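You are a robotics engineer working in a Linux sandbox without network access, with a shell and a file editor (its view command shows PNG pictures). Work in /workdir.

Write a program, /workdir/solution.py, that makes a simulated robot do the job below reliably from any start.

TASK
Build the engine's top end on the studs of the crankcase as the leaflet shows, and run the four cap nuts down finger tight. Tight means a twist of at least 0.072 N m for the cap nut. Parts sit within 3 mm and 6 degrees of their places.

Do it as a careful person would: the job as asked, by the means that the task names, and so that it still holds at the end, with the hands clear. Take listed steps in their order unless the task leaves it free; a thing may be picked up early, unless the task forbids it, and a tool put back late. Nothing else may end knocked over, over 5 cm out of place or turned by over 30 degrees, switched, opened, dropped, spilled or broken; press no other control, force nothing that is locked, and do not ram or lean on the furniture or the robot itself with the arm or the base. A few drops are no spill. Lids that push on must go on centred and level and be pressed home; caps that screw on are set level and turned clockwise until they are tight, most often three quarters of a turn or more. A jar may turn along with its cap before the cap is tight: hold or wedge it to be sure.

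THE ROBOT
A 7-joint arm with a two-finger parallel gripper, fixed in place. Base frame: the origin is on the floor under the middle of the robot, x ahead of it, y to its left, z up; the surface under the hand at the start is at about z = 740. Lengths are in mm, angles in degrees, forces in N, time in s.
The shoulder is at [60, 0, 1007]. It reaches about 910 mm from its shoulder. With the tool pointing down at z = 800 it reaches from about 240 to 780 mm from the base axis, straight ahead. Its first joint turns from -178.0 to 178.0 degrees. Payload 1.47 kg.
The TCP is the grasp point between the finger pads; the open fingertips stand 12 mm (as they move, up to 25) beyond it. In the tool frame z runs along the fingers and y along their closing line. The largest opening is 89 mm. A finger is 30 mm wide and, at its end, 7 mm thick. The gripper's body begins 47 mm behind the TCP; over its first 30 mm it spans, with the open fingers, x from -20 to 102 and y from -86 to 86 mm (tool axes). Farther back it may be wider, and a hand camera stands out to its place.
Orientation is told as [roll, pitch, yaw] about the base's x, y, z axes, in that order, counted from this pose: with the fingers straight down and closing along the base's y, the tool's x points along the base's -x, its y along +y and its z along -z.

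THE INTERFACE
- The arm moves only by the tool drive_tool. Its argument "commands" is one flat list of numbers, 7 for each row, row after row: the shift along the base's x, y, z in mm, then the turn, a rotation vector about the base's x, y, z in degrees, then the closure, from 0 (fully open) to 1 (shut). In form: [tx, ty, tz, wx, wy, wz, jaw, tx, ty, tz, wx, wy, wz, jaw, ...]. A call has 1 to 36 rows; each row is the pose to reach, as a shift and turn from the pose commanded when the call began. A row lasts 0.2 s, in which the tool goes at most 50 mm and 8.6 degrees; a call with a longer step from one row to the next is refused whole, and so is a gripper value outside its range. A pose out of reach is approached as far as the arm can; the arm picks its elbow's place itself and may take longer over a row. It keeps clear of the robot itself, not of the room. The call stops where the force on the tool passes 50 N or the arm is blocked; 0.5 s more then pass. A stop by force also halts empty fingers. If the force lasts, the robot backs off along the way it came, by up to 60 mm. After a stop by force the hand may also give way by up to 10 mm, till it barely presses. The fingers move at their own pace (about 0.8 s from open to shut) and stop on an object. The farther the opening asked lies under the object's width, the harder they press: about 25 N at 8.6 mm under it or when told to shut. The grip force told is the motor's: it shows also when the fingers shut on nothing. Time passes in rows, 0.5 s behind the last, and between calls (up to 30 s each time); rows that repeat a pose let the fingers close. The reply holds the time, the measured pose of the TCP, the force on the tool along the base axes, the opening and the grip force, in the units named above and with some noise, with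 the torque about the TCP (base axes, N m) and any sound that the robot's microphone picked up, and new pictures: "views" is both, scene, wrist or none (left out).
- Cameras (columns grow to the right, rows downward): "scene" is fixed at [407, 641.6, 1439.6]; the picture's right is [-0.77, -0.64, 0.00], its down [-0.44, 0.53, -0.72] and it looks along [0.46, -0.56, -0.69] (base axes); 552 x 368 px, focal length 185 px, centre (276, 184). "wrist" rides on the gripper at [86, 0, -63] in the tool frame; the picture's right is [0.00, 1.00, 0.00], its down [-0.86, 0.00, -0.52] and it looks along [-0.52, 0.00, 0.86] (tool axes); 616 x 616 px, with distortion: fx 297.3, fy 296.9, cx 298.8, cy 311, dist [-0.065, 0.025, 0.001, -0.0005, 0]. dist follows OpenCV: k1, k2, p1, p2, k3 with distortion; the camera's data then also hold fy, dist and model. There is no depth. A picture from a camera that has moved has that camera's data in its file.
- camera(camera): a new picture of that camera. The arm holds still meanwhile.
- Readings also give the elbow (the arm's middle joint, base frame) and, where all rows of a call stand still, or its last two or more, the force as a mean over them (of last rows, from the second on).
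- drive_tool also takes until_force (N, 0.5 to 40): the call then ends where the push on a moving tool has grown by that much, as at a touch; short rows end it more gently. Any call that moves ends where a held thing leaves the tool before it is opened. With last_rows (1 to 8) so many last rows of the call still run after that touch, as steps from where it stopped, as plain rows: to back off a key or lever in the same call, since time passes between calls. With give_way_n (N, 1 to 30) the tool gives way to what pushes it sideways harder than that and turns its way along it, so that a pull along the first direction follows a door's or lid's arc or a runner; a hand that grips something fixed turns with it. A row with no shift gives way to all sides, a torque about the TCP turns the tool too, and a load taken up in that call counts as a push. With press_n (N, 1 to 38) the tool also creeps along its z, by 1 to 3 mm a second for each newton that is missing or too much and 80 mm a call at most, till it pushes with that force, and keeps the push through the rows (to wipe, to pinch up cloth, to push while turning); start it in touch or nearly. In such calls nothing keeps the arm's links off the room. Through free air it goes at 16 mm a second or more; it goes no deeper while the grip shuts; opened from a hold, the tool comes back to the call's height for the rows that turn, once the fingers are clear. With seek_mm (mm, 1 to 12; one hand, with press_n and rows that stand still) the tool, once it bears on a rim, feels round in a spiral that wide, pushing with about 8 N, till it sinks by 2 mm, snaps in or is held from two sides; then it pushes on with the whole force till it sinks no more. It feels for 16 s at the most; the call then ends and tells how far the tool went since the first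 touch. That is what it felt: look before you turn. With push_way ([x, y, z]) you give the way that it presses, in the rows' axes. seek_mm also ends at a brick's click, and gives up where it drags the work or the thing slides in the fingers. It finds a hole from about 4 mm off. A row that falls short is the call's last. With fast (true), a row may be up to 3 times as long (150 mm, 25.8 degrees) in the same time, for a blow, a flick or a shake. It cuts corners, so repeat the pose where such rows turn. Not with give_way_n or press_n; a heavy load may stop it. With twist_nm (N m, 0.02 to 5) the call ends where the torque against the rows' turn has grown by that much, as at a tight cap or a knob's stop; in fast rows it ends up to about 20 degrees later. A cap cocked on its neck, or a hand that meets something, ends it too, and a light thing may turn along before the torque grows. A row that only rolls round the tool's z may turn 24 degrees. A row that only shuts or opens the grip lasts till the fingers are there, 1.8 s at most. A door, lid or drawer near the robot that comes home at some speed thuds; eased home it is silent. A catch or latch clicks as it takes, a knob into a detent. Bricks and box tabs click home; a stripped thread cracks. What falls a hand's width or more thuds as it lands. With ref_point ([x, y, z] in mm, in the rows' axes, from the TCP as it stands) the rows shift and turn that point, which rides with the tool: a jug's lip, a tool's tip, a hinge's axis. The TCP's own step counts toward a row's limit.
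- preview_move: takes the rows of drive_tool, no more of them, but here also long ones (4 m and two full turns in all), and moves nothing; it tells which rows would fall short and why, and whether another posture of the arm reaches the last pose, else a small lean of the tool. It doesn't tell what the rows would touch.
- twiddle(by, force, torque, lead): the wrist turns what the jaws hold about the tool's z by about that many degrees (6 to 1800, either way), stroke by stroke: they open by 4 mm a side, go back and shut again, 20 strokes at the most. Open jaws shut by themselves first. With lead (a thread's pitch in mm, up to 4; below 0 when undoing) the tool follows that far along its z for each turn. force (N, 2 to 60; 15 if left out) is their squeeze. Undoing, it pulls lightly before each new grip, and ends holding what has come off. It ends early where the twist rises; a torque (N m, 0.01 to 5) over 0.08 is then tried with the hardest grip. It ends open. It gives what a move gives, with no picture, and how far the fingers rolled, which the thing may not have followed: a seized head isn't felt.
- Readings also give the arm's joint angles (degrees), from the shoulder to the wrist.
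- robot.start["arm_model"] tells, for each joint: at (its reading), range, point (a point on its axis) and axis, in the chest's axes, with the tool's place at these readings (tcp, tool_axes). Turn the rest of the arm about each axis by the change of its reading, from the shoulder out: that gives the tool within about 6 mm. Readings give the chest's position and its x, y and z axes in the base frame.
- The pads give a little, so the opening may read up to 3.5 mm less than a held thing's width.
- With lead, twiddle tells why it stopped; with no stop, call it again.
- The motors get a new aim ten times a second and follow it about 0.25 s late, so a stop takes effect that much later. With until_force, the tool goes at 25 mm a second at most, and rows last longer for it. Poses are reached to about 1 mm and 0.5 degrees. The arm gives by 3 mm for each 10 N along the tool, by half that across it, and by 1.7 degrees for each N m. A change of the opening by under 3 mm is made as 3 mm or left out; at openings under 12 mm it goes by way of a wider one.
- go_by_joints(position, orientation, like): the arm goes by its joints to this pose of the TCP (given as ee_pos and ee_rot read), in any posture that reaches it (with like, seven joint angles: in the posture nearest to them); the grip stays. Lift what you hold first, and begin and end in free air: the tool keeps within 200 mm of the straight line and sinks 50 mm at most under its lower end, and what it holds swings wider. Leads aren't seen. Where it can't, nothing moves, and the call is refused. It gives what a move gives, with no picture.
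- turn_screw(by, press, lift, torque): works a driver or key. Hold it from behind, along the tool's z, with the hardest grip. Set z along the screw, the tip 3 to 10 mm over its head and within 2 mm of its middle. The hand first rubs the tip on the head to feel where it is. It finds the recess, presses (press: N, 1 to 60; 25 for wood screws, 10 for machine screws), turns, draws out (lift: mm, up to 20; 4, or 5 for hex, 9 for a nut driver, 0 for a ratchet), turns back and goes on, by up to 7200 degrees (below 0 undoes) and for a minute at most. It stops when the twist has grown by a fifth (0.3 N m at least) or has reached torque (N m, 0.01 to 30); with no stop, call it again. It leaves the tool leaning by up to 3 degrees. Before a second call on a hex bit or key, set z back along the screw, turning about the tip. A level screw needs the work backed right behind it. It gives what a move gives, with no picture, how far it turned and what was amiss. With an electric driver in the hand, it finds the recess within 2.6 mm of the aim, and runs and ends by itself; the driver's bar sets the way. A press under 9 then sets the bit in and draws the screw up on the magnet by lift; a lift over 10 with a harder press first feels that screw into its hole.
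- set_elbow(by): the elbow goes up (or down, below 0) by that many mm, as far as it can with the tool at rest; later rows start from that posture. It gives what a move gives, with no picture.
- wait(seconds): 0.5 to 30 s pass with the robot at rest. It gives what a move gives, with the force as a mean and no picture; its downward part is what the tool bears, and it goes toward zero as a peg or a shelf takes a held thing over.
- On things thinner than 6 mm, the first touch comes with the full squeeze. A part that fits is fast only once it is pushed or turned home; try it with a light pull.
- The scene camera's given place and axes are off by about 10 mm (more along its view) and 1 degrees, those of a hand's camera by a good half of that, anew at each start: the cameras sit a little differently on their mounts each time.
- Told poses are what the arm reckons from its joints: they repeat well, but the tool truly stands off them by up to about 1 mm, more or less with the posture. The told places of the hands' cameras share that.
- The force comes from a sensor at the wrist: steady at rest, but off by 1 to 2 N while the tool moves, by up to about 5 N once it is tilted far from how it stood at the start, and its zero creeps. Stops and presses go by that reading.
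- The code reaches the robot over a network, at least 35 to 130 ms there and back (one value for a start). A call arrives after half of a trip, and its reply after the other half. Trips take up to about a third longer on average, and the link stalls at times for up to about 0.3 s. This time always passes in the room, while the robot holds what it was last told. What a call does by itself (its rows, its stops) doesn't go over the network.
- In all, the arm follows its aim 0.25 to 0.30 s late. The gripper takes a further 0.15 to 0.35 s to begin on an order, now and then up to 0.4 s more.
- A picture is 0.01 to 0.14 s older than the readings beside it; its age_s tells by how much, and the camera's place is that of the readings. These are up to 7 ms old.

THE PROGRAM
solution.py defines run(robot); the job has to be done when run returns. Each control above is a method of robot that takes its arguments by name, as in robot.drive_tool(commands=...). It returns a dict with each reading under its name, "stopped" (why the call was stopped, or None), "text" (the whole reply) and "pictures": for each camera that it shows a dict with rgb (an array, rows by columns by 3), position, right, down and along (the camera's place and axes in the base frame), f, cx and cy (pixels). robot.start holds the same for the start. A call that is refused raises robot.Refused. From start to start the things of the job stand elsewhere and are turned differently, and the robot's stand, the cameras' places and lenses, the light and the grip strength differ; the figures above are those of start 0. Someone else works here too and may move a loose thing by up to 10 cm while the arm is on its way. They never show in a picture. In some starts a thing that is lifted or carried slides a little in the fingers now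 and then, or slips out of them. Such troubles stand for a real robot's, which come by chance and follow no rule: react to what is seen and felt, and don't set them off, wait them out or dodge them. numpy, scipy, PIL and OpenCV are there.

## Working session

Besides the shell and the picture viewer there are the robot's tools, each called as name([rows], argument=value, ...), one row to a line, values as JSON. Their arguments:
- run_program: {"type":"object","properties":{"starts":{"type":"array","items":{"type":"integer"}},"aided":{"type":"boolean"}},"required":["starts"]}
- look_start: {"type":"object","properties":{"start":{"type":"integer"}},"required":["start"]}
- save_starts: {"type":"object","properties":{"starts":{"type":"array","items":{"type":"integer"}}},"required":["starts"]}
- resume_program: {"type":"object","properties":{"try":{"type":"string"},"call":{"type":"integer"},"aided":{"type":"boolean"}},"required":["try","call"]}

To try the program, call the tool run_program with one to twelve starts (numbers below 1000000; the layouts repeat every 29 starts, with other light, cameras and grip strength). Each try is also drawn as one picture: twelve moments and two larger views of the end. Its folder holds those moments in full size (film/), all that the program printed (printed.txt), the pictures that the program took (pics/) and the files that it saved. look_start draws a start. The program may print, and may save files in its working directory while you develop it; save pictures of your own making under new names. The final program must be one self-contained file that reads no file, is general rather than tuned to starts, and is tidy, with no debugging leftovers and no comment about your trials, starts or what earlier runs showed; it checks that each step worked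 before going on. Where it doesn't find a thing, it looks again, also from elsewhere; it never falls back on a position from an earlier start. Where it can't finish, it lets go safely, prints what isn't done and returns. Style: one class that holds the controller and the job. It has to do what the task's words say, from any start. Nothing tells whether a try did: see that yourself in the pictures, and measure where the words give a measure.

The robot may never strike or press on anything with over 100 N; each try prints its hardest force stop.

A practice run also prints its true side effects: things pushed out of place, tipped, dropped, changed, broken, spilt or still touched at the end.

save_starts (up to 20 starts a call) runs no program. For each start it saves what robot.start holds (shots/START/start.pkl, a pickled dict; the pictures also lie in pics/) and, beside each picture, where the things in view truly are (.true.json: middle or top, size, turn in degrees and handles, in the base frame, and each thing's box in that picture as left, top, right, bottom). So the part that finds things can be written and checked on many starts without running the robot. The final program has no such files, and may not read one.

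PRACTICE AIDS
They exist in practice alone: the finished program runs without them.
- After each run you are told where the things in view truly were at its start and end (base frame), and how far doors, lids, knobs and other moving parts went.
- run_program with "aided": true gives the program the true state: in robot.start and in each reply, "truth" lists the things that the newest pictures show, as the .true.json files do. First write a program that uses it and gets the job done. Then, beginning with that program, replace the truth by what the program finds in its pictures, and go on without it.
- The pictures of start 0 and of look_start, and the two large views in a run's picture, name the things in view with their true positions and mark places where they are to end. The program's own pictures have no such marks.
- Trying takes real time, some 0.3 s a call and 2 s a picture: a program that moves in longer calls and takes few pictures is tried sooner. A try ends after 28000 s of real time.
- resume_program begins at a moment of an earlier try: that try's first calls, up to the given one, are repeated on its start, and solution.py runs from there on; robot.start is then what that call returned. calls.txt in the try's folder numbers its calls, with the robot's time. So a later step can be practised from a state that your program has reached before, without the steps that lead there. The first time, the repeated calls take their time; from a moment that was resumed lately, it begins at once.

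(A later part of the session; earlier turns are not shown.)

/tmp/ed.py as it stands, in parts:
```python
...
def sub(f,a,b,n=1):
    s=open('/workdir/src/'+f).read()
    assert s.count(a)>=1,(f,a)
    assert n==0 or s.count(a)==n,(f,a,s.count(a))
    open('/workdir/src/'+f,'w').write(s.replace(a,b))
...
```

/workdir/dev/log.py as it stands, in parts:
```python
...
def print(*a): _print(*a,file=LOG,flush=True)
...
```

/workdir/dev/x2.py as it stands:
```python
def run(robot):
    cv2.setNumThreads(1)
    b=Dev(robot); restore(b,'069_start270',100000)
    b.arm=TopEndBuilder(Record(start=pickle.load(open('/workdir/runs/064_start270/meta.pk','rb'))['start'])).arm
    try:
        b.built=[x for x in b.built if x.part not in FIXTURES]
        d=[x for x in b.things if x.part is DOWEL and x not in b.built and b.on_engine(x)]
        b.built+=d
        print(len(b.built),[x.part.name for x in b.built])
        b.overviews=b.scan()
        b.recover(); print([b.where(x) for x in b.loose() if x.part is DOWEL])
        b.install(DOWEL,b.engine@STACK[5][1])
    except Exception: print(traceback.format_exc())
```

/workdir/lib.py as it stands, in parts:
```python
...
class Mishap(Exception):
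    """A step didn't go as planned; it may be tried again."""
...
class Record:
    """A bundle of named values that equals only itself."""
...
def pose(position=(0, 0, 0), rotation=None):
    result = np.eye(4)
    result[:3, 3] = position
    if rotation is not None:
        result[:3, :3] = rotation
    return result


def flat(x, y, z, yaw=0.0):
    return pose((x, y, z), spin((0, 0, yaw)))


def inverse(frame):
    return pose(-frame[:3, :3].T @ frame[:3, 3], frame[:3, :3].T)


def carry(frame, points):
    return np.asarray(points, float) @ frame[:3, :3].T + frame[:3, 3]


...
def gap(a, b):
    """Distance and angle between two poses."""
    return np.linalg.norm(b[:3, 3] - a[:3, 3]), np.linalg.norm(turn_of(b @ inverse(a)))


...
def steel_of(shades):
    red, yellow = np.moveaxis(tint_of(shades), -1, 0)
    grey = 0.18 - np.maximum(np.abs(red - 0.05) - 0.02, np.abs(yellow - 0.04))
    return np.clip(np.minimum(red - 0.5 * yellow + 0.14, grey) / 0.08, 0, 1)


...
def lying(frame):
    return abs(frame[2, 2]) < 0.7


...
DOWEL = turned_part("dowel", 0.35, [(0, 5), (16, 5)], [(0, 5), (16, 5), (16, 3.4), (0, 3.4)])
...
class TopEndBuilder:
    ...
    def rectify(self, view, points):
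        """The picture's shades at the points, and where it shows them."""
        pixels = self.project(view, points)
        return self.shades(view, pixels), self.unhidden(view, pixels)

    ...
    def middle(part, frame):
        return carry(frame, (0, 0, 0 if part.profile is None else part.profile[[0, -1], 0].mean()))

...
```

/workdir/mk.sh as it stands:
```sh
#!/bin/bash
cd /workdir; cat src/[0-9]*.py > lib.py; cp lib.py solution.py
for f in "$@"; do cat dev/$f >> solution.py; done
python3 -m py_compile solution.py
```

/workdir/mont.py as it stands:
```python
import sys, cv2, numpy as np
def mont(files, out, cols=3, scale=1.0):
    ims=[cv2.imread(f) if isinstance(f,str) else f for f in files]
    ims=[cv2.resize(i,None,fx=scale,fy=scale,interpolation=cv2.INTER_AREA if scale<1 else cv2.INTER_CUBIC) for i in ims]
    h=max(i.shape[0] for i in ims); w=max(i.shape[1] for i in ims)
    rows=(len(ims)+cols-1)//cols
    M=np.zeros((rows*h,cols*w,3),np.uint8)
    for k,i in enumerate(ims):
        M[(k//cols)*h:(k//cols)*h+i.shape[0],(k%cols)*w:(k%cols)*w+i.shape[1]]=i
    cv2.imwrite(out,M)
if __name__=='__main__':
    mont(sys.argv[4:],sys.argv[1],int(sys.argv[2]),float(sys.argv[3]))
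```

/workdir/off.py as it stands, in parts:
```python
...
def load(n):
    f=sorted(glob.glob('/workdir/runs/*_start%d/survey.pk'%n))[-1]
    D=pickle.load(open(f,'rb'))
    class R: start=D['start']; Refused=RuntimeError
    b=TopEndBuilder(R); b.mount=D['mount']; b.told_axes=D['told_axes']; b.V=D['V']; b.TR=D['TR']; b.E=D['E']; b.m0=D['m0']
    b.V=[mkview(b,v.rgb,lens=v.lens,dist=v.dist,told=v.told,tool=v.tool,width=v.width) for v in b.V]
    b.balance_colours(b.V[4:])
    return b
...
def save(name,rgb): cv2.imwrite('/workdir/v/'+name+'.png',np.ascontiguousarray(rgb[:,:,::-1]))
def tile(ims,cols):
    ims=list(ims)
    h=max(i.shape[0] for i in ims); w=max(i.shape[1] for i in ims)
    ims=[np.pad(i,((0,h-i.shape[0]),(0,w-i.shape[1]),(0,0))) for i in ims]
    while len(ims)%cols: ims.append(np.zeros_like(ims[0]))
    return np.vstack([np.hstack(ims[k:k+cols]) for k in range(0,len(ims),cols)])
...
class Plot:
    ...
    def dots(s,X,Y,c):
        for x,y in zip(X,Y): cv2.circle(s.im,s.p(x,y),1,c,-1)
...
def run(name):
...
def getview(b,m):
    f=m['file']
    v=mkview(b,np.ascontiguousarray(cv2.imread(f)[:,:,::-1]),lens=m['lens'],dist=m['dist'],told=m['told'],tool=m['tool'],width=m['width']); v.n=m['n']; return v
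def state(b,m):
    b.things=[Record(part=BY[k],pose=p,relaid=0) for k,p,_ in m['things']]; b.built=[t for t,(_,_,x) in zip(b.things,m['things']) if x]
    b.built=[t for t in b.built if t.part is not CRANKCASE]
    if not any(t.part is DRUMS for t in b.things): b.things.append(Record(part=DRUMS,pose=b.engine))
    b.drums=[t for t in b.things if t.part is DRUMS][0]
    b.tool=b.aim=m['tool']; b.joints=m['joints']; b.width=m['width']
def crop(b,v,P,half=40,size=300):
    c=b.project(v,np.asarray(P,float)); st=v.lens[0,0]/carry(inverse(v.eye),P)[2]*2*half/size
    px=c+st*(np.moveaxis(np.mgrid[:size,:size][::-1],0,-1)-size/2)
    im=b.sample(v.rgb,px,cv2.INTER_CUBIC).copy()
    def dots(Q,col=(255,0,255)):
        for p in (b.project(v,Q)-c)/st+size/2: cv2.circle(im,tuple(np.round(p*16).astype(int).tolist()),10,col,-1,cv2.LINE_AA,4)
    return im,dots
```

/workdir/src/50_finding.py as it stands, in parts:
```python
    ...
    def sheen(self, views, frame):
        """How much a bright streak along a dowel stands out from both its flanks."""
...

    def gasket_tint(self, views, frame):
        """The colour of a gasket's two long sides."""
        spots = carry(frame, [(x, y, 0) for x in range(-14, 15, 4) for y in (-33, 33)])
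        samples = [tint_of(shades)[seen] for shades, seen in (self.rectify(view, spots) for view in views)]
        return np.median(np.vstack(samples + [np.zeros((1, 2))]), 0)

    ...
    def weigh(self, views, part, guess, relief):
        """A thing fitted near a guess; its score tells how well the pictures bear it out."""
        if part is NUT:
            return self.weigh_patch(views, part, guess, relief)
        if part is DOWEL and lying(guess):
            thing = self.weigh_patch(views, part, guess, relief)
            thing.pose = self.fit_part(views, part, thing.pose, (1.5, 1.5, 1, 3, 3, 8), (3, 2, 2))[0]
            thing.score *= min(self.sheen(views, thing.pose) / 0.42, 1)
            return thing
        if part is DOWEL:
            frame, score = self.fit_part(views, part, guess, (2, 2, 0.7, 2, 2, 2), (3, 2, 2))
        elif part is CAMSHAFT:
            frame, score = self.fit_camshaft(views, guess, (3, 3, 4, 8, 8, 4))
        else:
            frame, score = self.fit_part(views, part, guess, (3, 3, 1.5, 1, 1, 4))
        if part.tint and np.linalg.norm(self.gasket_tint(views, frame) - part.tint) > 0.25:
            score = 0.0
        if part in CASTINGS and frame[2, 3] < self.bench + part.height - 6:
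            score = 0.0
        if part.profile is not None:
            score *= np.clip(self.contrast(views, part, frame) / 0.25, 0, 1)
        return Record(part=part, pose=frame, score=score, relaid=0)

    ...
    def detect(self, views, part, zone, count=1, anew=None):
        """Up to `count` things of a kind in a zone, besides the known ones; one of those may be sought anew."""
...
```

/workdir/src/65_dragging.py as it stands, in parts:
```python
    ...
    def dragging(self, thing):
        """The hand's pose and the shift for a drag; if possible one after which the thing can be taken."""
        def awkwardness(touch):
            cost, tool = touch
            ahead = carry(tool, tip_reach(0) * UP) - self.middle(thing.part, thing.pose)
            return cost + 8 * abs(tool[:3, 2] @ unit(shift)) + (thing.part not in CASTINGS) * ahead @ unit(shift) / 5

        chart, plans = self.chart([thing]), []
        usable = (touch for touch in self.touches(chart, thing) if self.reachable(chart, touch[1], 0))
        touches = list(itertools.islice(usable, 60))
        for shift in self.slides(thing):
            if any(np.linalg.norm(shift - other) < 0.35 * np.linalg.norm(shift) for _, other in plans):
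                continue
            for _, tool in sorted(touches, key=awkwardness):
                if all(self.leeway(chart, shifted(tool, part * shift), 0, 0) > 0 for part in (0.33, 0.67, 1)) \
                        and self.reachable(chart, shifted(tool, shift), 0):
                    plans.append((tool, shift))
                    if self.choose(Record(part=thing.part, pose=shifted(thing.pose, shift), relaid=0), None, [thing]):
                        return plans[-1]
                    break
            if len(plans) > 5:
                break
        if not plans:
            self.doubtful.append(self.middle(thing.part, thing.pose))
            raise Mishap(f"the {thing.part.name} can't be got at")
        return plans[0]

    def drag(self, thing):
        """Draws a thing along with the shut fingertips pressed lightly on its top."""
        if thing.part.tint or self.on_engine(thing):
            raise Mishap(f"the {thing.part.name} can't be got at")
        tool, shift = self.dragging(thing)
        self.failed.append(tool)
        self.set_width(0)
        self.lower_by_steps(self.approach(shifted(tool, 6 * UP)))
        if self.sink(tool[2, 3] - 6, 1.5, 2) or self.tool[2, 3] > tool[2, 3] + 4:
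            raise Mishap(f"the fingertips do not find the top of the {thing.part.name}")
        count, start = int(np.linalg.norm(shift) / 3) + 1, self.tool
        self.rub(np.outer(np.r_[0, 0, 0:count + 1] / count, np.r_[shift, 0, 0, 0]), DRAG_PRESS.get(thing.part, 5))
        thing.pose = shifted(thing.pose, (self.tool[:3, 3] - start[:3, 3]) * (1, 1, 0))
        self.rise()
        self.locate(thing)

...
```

```bash
cd /workdir; cut -c1-170 runs/071_start270/log.txt
```

```text
5 ['dowel', 'dowel', 'base gasket', 'barrel', 'dowel']
1073 stock bk0.90 rk0.77 hd0.99 cr0.92 ft0.88 ct0.95 ct0.65 ct0.89 ct0.90 ct0.88 ct0.85
1113 stock bk0.99 rk0.70 hd0.99 cr0.92 ft0.90 ct0.94 ct0.65 ct0.90 ct0.88 ct0.87 ct0.78 dl0.54
['dowel [351, 224, 5] r800']
1113 == dowel #63 real 145
1154   locate dowel [360, 222, 9] r801 moved 10.5 
1154   DRAG dowel [360, 222, 9] r801 [-25.1 -29.9   0. ] [-0.3  0. ]
      #80 drive z782.0 F[0.5, -1.2, 0.2] w0.0 stopped in row 3: the force on the tool changed by as much as was asked; the commanded pose now lies on the row's line, as f
the fingertips do not find the top of the dowel; trying again
1241 stock bk0.99 rk0.78 hd0.98 cr0.91 ft0.90 ct0.94 ct0.70 ct0.88 ct0.88 ct0.85 ct0.74 dl0.60
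1270   locate dowel [347, 229, 10] r804 moved 13.8 
1270   DRAG dowel [347, 229, 10] r804 [-33.8 -19.5   0. ] [-0.2 -0.3]
      #120 drive z774.7 F[0.6, -0.6, 0.0] w0.0 stopped in row 8: the force on the tool changed by as much as was asked; the commanded pose now lies on the row's line, as 
1296   rubbed [356.4 223.8 -65.3] -> [347.2 188.9 -73.1] [3.4 1.3 5.2]
1333   locate dowel [351, 234, 7] r810 moved 42.5 
1366   locate dowel [350, 234, 6] r810 moved 0.7 
1366   DRAG dowel [350, 234, 6] r810 [-19.5 -33.8   0. ] [-0.3  0. ]
      #167 drive z773.4 F[0.2, -1.0, 0.5] w0.0 stopped in row 5: the force on the tool changed by as much as was asked; the commanded pose now lies on the row's line, as 
1396   rubbed [330.1 226.1 -66.6] -> [339.2 190.7 -72. ] [1.6 2.7 5.2]
1430   locate dowel [346, 236, 8] r811 moved 39.8 
1443   locate dowel [333, 237, 8] r807 moved 13.6 
1443   DRAG dowel [333, 237, 8] r807 [-19.5 -33.8   0. ] [-0.2 -0.3]
      #204 drive z780.5 F[1.0, -0.3, 0.1] w0.0 stopped in row 3: the force on the tool changed by as much as was asked; the commanded pose now lies on the row's line, as 
the fingertips do not find the top of the dowel; trying again
1533 stock bk0.99 rk0.65 hd0.99 cr0.93 ft0.89 ct0.95 ct0.64 ct0.87 ct0.87 ct0.85 ct0.82 dl0.41
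1564   locate dowel [345, 239, 5] r813 moved 6.9 
1564   DRAG dowel [345, 239, 5] r813 [-33.8 -19.5   0. ] [-0.3 -0.1]
      #254 drive z777.4 F[0.9, -0.1, 0.0] w0.0 stopped in row 3: the force on the tool changed by as much as was asked; the commanded pose now lies on the row's line, as 
the fingertips do not find the top of the dowel; trying again
1665 stock bk0.95 rk0.78 hd0.96 cr0.90 ft0.92 ct0.95 ct0.66 ct0.91 ct0.89 ct0.86 ct0.73 dl0.64
1694   locate dowel [338, 250, 7] r821 moved 8.2 
1694   DRAG dowel [338, 250, 7] r821 [-29.9 -25.1   0. ] [ 0.  -0.4]
      #299 drive z778.4 F[0.4, -1.0, 0.6] w0.0 stopped in row 3: the force on the tool changed by as much as was asked; the commanded pose now lies on the row's line, as 
the fingertips do not find the top of the dowel; trying again
1773 stock bk0.99 rk0.81 hd0.96 cr0.91 ft0.89 ct0.95 ct0.66 ct0.88 ct0.88 ct0.86 ct0.75 dl0.50
1805   locate dowel [354, 255, 8] r831 moved 20.4 
1805   DRAG dowel [354, 255, 8] r831 [-25.1 -29.9   0. ] [0.5 0.2]
      #337 drive z798.6 F[-0.3, -0.8, 0.9] w0.0 stopped in row 4: the force on the tool changed by as much as was asked; the commanded pose now lies on the row's line, as
something is in the hand's way down; trying again
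1889 stock bk0.96 rk0.71 hd0.98 cr0.92 ft0.89 ct0.94 ct0.68 ct0.89 ct0.89 ct0.88 ct0.80 dl0.64
1919   locate dowel [352, 256, 9] r831 moved 9.5 
1919   DRAG dowel [352, 256, 9] r831 [-33.8 -19.5   0. ] [ 0.7 -0.1]
      #384 drive z789.8 F[-0.8, -1.5, 1.7] w0.0 stopped in row 2: the force on the tool changed by as much as was asked; the commanded pose now lies on the row's line, as
the fingertips do not find the top of the dowel; trying again
2016 stock bk0.99 rk0.77 hd0.97 cr0.90 ft0.86 ct0.93 ct0.65 ct0.89 ct0.87 ct0.83 ct0.81 dl0.42
2044   locate dowel [335, 260, 7] r830 moved 10.8 
2044   DRAG dowel [335, 260, 7] r830 [-25.1 -29.9   0. ] [0.7 0.3]
      #425 drive z791.0 F[-1.3, -1.1, 0.8] w0.0 stopped in row 4: the force on the tool changed by as much as was asked; the commanded pose now lies on the row's line, as
something is in the hand's way down; trying again
2120 stock bk0.98 rk0.77 hd0.99 cr0.89 ft0.90 ct0.95 ct0.67 ct0.89 ct0.87 ct0.85 ct0.77 dl0.56
the dowel is not where it was seen; trying again
2237 stock bk0.99 rk0.73 hd0.99 cr0.89 ft0.90 ct0.95 ct0.64 ct0.89 ct0.87 ct0.85 ct0.83
2276 stock bk0.99 rk0.75 hd0.99 cr0.90 ft0.91 ct0.95 ct0.67 ct0.90 ct0.88 ct0.85 ct0.77 dl0.47
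2311   locate dowel [335, 259, 8] r829 moved 10.9 
2311   DRAG dowel [335, 259, 8] r829 [-29.9 -25.1   0. ] [ 0.  -0.4]
      #529 drive z776.5 F[-0.6, -1.3, 1.1] w0.0 stopped in row 4: the force on the tool changed by as much as was asked; the commanded pose now lies on the row's line, as
2344   rubbed [330.1 256.3 -63.5] -> [325.8 221.4 -75.9] [3.8 2.3 4.7]
2380   locate dowel [347, 262, 7] r835 moved 41.7 
2404   locate dowel [349, 262, 9] r836 moved 3.0 
2404   DRAG dowel [349, 262, 9] r836 [-33.8 -19.5   0. ] [ 0.  -0.4]
      #563 drive z779.6 F[0.5, -1.1, -0.4] w0.0 stopped in row 3: the force on the tool changed by as much as was asked; the commanded pose now lies on the row's line, as
the fingertips do not find the top of the dowel; trying again
2482 stock bk0.98 rk0.76 hd0.98 cr0.93 ft0.86 ct0.93 ct0.70 ct0.88 ct0.86 ct0.79 ct0.73 dl0.44
the dowel is not where it was seen; trying again
2571 stock bk0.99 rk0.66 hd0.98 cr0.86 ft0.88 ct0.94 ct0.68 ct0.89 ct0.88 ct0.87 ct0.78
2613 stock bk0.99 rk0.75 hd0.99 cr0.88 ft0.90 ct0.94 ct0.66 ct0.87 ct0.88 ct0.84 ct0.78 dl0.41
2667   locate dowel [105, 255, 6] r794 moved 1.3 
2667   DRAG dowel [105, 255, 6] r794 [-29.9 -25.1   0. ] [0.  0.3]
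      #658 drive z779.4 F[1.2, 0.2, -0.4] w0.0 stopped in row 4: the force on the tool changed by as much as was asked; the commanded pose now lies on the row's line, as 
the fingertips do not find the top of the dowel; trying again
Traceback (most recent call last):
  File "solution.py", line 2541, in run
    b.install(DOWEL,b.engine@STACK[5][1])
    ~~~~~~~~~^^^^^^^^^^^^^^^^^^^^^^^^^^^^
  File "solution.py", line 2510, in install
    s.say('==',p.name,'#%d'%s.robot.n,'real %.0f'%(time.time()-T0)); super().install(p,seat)
                                                                     ~~~~~~~~~~~~~~~^^^^^^^^
  File "solution.py", line 2369, in install
    self.persist(lambda: self.advance(part, seat), self.recover, 14)
    ~~~~~~~~~~~~^^^^^^^^^^^^^^^^^^^^^^^^^^^^^^^^^^^^^^^^^^^^^^^^^^^^
  File "solution.py", line 2365, in persist
    raise Mishap(str(upset or "the part does not come to sit"))
<run_path>.Mishap: the fingertips do not find the top of the dowel
```

```bash
cd /workdir && cat > p1.py <<'EOF'
from off import *
b=run('071_start270')
print(len(b.M),len(glob.glob(b.dir+'/pics/*_wrist.png')))
ims=[];seen=set()
for k,m in enumerate(b.M):
    if m['tag']=='locate' and 'file' in m:
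        F=m['info'][1]; key=tuple(F[:3,3].round())
        if key in seen: continue
        seen.add(key)
        v=getview(b,m); im,dots=crop(b,v,b.middle(DOWEL,F),50,250); dots(carry(F,DOWEL.lines[::3,:3])); ims.append(im)
save('a',tile(ims[:18],6))
EOF
python3 p1.py; rm p1.py
```

```text
165 166
```

View /workdir/v/a.png

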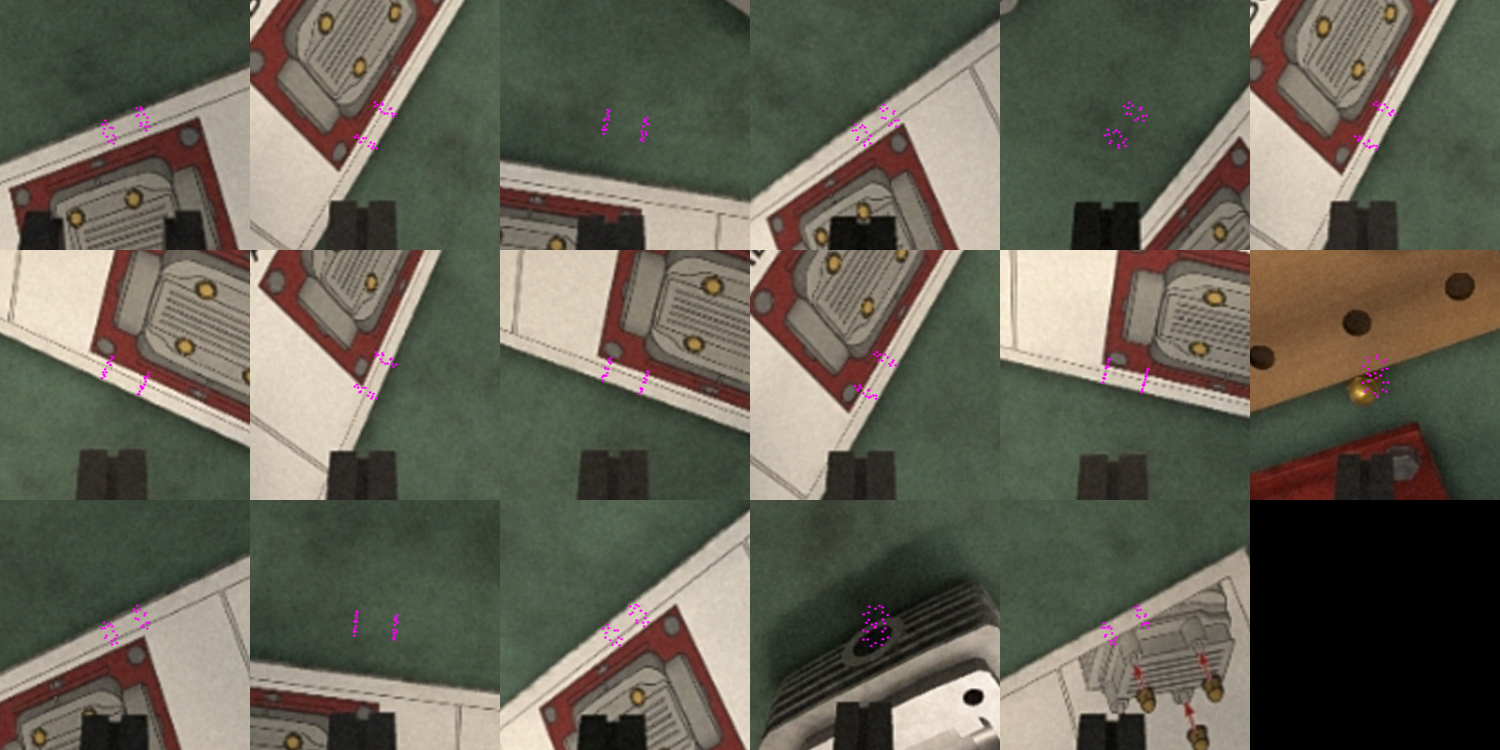

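```bash
cd /workdir && python3 - <<'EOF'
import sys; sys.path.insert(0,'/tmp')
from ed import *
sub('50_finding.py','''            thing.score *= min(self.sheen(views, thing.pose) / 0.42, 1)
''','''            thing.score *= min(self.sheen(views, thing.pose) / 0.42, 1) * self.ending(views, thing.pose)
''')
sub('50_finding.py','''    def gasket_tint(self, views, frame):''','''    def ending(self, views, frame):
        """How clearly the grey stops at one end of a dowel at least; the margin of a leaflet goes on."""
        beyond = carry(frame, [[(0, 0, z) for z in end] for end in ((-6, -9, -12), (22, 25, 28))])
        return min(1.5 - 1.5 * np.median([steel_of(self.rectify(view, beyond)[0]).mean(1) for view in views], 0).min(), 1)

    def gasket_tint(self, views, frame):''')
EOF
./mk.sh; cat > p1.py <<'EOF'
from off import *
import os
names=['071_start270']+[d[5:] for d in sorted(glob.glob('runs/0[56]*_start*')) if os.path.exists(d+'/ground.pk') and os.path.exists(d+'/meta.pk')]
for name in names[int(sys.argv[1])::2]:
    try: D=pickle.load(open('runs/%s/meta.pk'%name,'rb'))
    except Exception: continue
    ks=[k for k,m in enumerate(D['meta'][:-1]) if m['tag']=='locate' and m['info'][0]=='dowel' and lying(m['info'][1]) and D['meta'][k+1]['tag']=='locate' and np.allclose(D['meta'][k+1]['info'][1],m['info'][1]) and (D['meta'][k-1]['tag']!='locate' or not np.allclose(D['meta'][k-1]['info'][1],m['info'][1]))]
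    if not ks: continue
    b=run(name)
    for k in ks:
        m=b.M[k]; state(b,m); V=[getview(b,x) for x in b.M[k:k+2]]
        t=min((t for t in b.things if t.part is DOWEL),key=lambda t:gap(t.pose,m['info'][1])[0])
        zone=Record(frame=flat(*b.middle(DOWEL,t.pose)[:2],b.bench),half=[41]*2)
        e=b.ending; b.ending=lambda *a:1
        f=b.detect(V,DOWEL,zone,anew=t); del b.ending
        g=b.detect(V,DOWEL,zone,anew=t)
        print(name,m['n'],carry(inverse(b.engine),t.pose[:3,3]).round(),[(round(x.score,2),lying(x.pose),round(e(V,x.pose),2)) for x in f],'now',[round(x.score,2) for x in g],flush=True)
EOF
(python3 p1.py 0 > /tmp/o0 & python3 p1.py 1 > /tmp/o1; wait); cat /tmp/o0 /tmp/o1 | sed 's/np.float64//g; s/np.//g'
```

```text
071_start270 66 [345. 236. -95.] [((0.41), True_, float32(0.5))] now []
071_start270 109 [354. 243. -92.] [] now []
071_start270 125 [332. 206. -90.] [] now []
071_start270 141 [344. 246. -93.] [((0.38), True_, float32(0.0))] now []
071_start270 173 [353. 211. -94.] [((0.43), True_, float32(0.03))] now []
071_start270 190 [339. 249. -92.] [] now []
071_start270 238 [345. 252. -94.] [((0.38), False_, float32(0.95))] now [(0.38)]
071_start270 288 [338. 259. -90.] [((0.51), True_, float32(0.29))] now []
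071_start270 328 [326. 267. -94.] [((0.38), True_, float32(0.0))] now []
071_start270 368 [336. 271. -95.] [] now []
071_start270 415 [338. 272. -93.] [] now []
071_start270 514 [337. 273. -95.] [] now []
071_start270 534 [322. 236. -92.] [] now []
071_start270 549 [339. 274. -93.] [] now []
071_start270 638 [ 98. 255. -95.] [] now []
054_start171 224 [ 21. 141. -95.] [((0.83), True_, 1)] now [(0.83)]
062_start233 421 [-45. -83. -95.] [((0.57), True_, 1)] now [(0.57)]
062_start233 480 [-44. -99. -94.] [((0.58), True_, 1)] now [(0.58)]
062_start259 396 [ 83. 195. -96.] [((0.74), True_, 1)] now [(0.74)]
054_start167 200 [-241.  157.  -95.] [((0.71), True_, 1)] now [(0.71)]
054_start185 300 [  3. 177. -95.] [((0.86), True_, 1)] now [(0.86)]
060_start213 347 [-103.  303.  -94.] [((0.58), True_, 1)] now [(0.58)]
062_start247 145 [-211. -155.  -94.] [((0.78), True_, 1)] now [(0.78)]
064_start289 129 [-151.  -11.  -95.] [((0.76), True_, 1)] now [(0.76)]
```

```bash
cd /workdir && rm -f p1.py; python3 - <<'EOF'
import sys; sys.path.insert(0,'/tmp')
from ed import *
sub('65_dragging.py','''            raise Mishap(f"the fingertips do not find the top''','''            self.doubtful.append(self.middle(thing.part, thing.pose))
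            raise Mishap(f"the fingertips do not find the top''')
EOF
sed -i "s|        b.install(DOWEL,b.engine@STACK\[5\]\[1\])|        b.persist(lambda: b.advance(DOWEL,b.engine@STACK[5][1]), b.recover, 2)|" dev/x2.py; tail -5 dev/x2.py; ./mk.sh log.py restore.py x2.py
```

```text
        print(len(b.built),[x.part.name for x in b.built])
        b.overviews=b.scan()
        b.recover(); print([b.where(x) for x in b.loose() if x.part is DOWEL])
        b.persist(lambda: b.advance(DOWEL,b.engine@STACK[5][1]), b.recover, 2)
    except Exception: print(traceback.format_exc())
```

resume_program(try="069_start270", call=485)

```text
start 270: the program ran to its end; ended at 1252 s after 123 calls; force stops 0; side effects: none; picture: runs/072_start270/film.png
truly, at the start (base frame, mm): new cylinder barrel middle [467.0, 164.0, 778.0], turned -134.0 degrees; new cylinder head middle [525.0, 410.0, 766.0], turned -41.0 degrees; finned cam cover middle [628.0, 323.0, 752.0], turned 24.0 degrees; base gasket middle [53.0, 549.0, 753.0], turned -45.0 degrees; fire ring gasket middle [132.0, 629.0, 753.0], turned -45.0 degrees; cover gasket middle [211.0, 709.0, 753.0], turned -45.0 degrees; hollow dowel middle [440.0, 359.0, 748.0], turned 71.0 degrees; hollow dowel middle [208.0, 538.0, 748.0], turned 47.0 degrees; hollow dowel middle [528.0, 279.0, 748.0], turned -167.0 degrees; new camshaft middle [339.0, 224.0, 755.0], turned -164.0 degrees; cap nut middle [208.0, 471.0, 748.0], turned -13.0 degrees
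truly, at the end (base frame, mm): new cylinder barrel middle [334.0, 487.0, 867.0], turned -45.0 degrees; new cylinder head middle [525.0, 410.0, 766.0], turned -41.0 degrees; finned cam cover middle [628.0, 323.0, 752.0], turned 24.0 degrees; base gasket middle [331.0, 490.0, 841.0], turned -45.0 degrees; fire ring gasket middle [132.0, 629.0, 753.0], turned -45.0 degrees; cover gasket middle [211.0, 709.0, 753.0], turned -45.0 degrees; hollow dowel middle [379.0, 480.0, 905.0], turned 112.0 degrees; hollow dowel middle [301.0, 482.0, 905.0], turned -159.0 degrees; new camshaft middle [339.0, 224.0, 755.0], turned -164.0 degrees; cap nut middle [325.0, 610.0, 748.0], turned -23.0 degrees; cap nut middle [143.0, 451.0, 760.0], turned 121.0 degrees; cap nut middle [208.0, 471.0, 748.0], turned -13.0 degrees; cap nut middle [90.0, 473.0, 748.0], turned 165.0 degrees; dowel block middle [228.0, 380.0, 749.0], turned -45.0 degrees; gasket rest middle [132.0, 629.0, 746.0], turned -45.0 degrees
truly, parts that move: brown mailer left inner wall turns from 90 (shut) to 0 (open) degrees: 0 at the start, 0 to 0 on the way, 0 at the end; brown mailer left wall top turns from 90 (shut) to 0 (open) degrees: 0 at the start, 0 to 0 on the way, 0 at the end; brown mailer left outer wall turns from 90 (shut) to 0 (open) degrees: -0 at the start, -0 to -0 on the way, -0 at the end; brown mailer left lid wing turns from 90 (shut) to 0 (open) degrees: 0 at the start, 0 to 0 on the way, 0 at the end; brown mailer left back ear turns from 90 (shut) to 0 (open) degrees: 0 at the start, 0 to 0 on the way, 0 at the end; brown mailer left front ear turns from 90 (shut) to 0 (open) degrees: -0 at the start, -0 to -0 on the way, -0 at the end; brown mailer front wall turns from 90 (shut) to 0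 (open) degrees: 0 at the start, 0 to 0 on the way, 0 at the end; brown mailer back wall turns from 90 (shut) to 0 (open) degrees: -0 at the start, -0 to -0 on the way, -0 at the end
```

```bash
cd /workdir; cut -c1-170 runs/072_start270/log.txt
```

```text
5 ['dowel', 'dowel', 'base gasket', 'barrel', 'dowel']
1074 stock bk0.90 rk0.80 hd0.99 cr0.90 ft0.87 ct0.95 ct0.65 ct0.89 ct0.89 ct0.88 ct0.84
1113 stock bk0.99 rk0.69 hd0.99 cr0.90 ft0.91 ct0.95 ct0.64 ct0.89 ct0.88 ct0.88 ct0.78
['dowel [470, 61, 0] r700']
1197   locate dowel [470, 60, 0] r700 moved 0.5 
1197   take dowel lean -0 roll 0 open 23 cost 0.7 seat 
1213   confirm 0.76 [ 0.5 -0.3 -0.2] 
1222   held w10.0
1230   inspect [0. 0. 0.] [0. 0. 0.] 
1240   lowered to -0.8 [ 1.   0.  -0.1]
1252   fitted 1.23 [ 0.  0. -1.] tilt 0.0
1252   examined True 
```

```bash
cd /workdir && ./mk.sh log.py && rm -rf /tmp/src_run073 && cp -r src /tmp/src_run073; df -h /workdir | tail -1; free -m | head -2
```

```text
/dev/vda        252G   14G   68G  17% /
               total        used        free      shared  buff/cache   available
Mem:            3984         403        3198          13         663        3580
```

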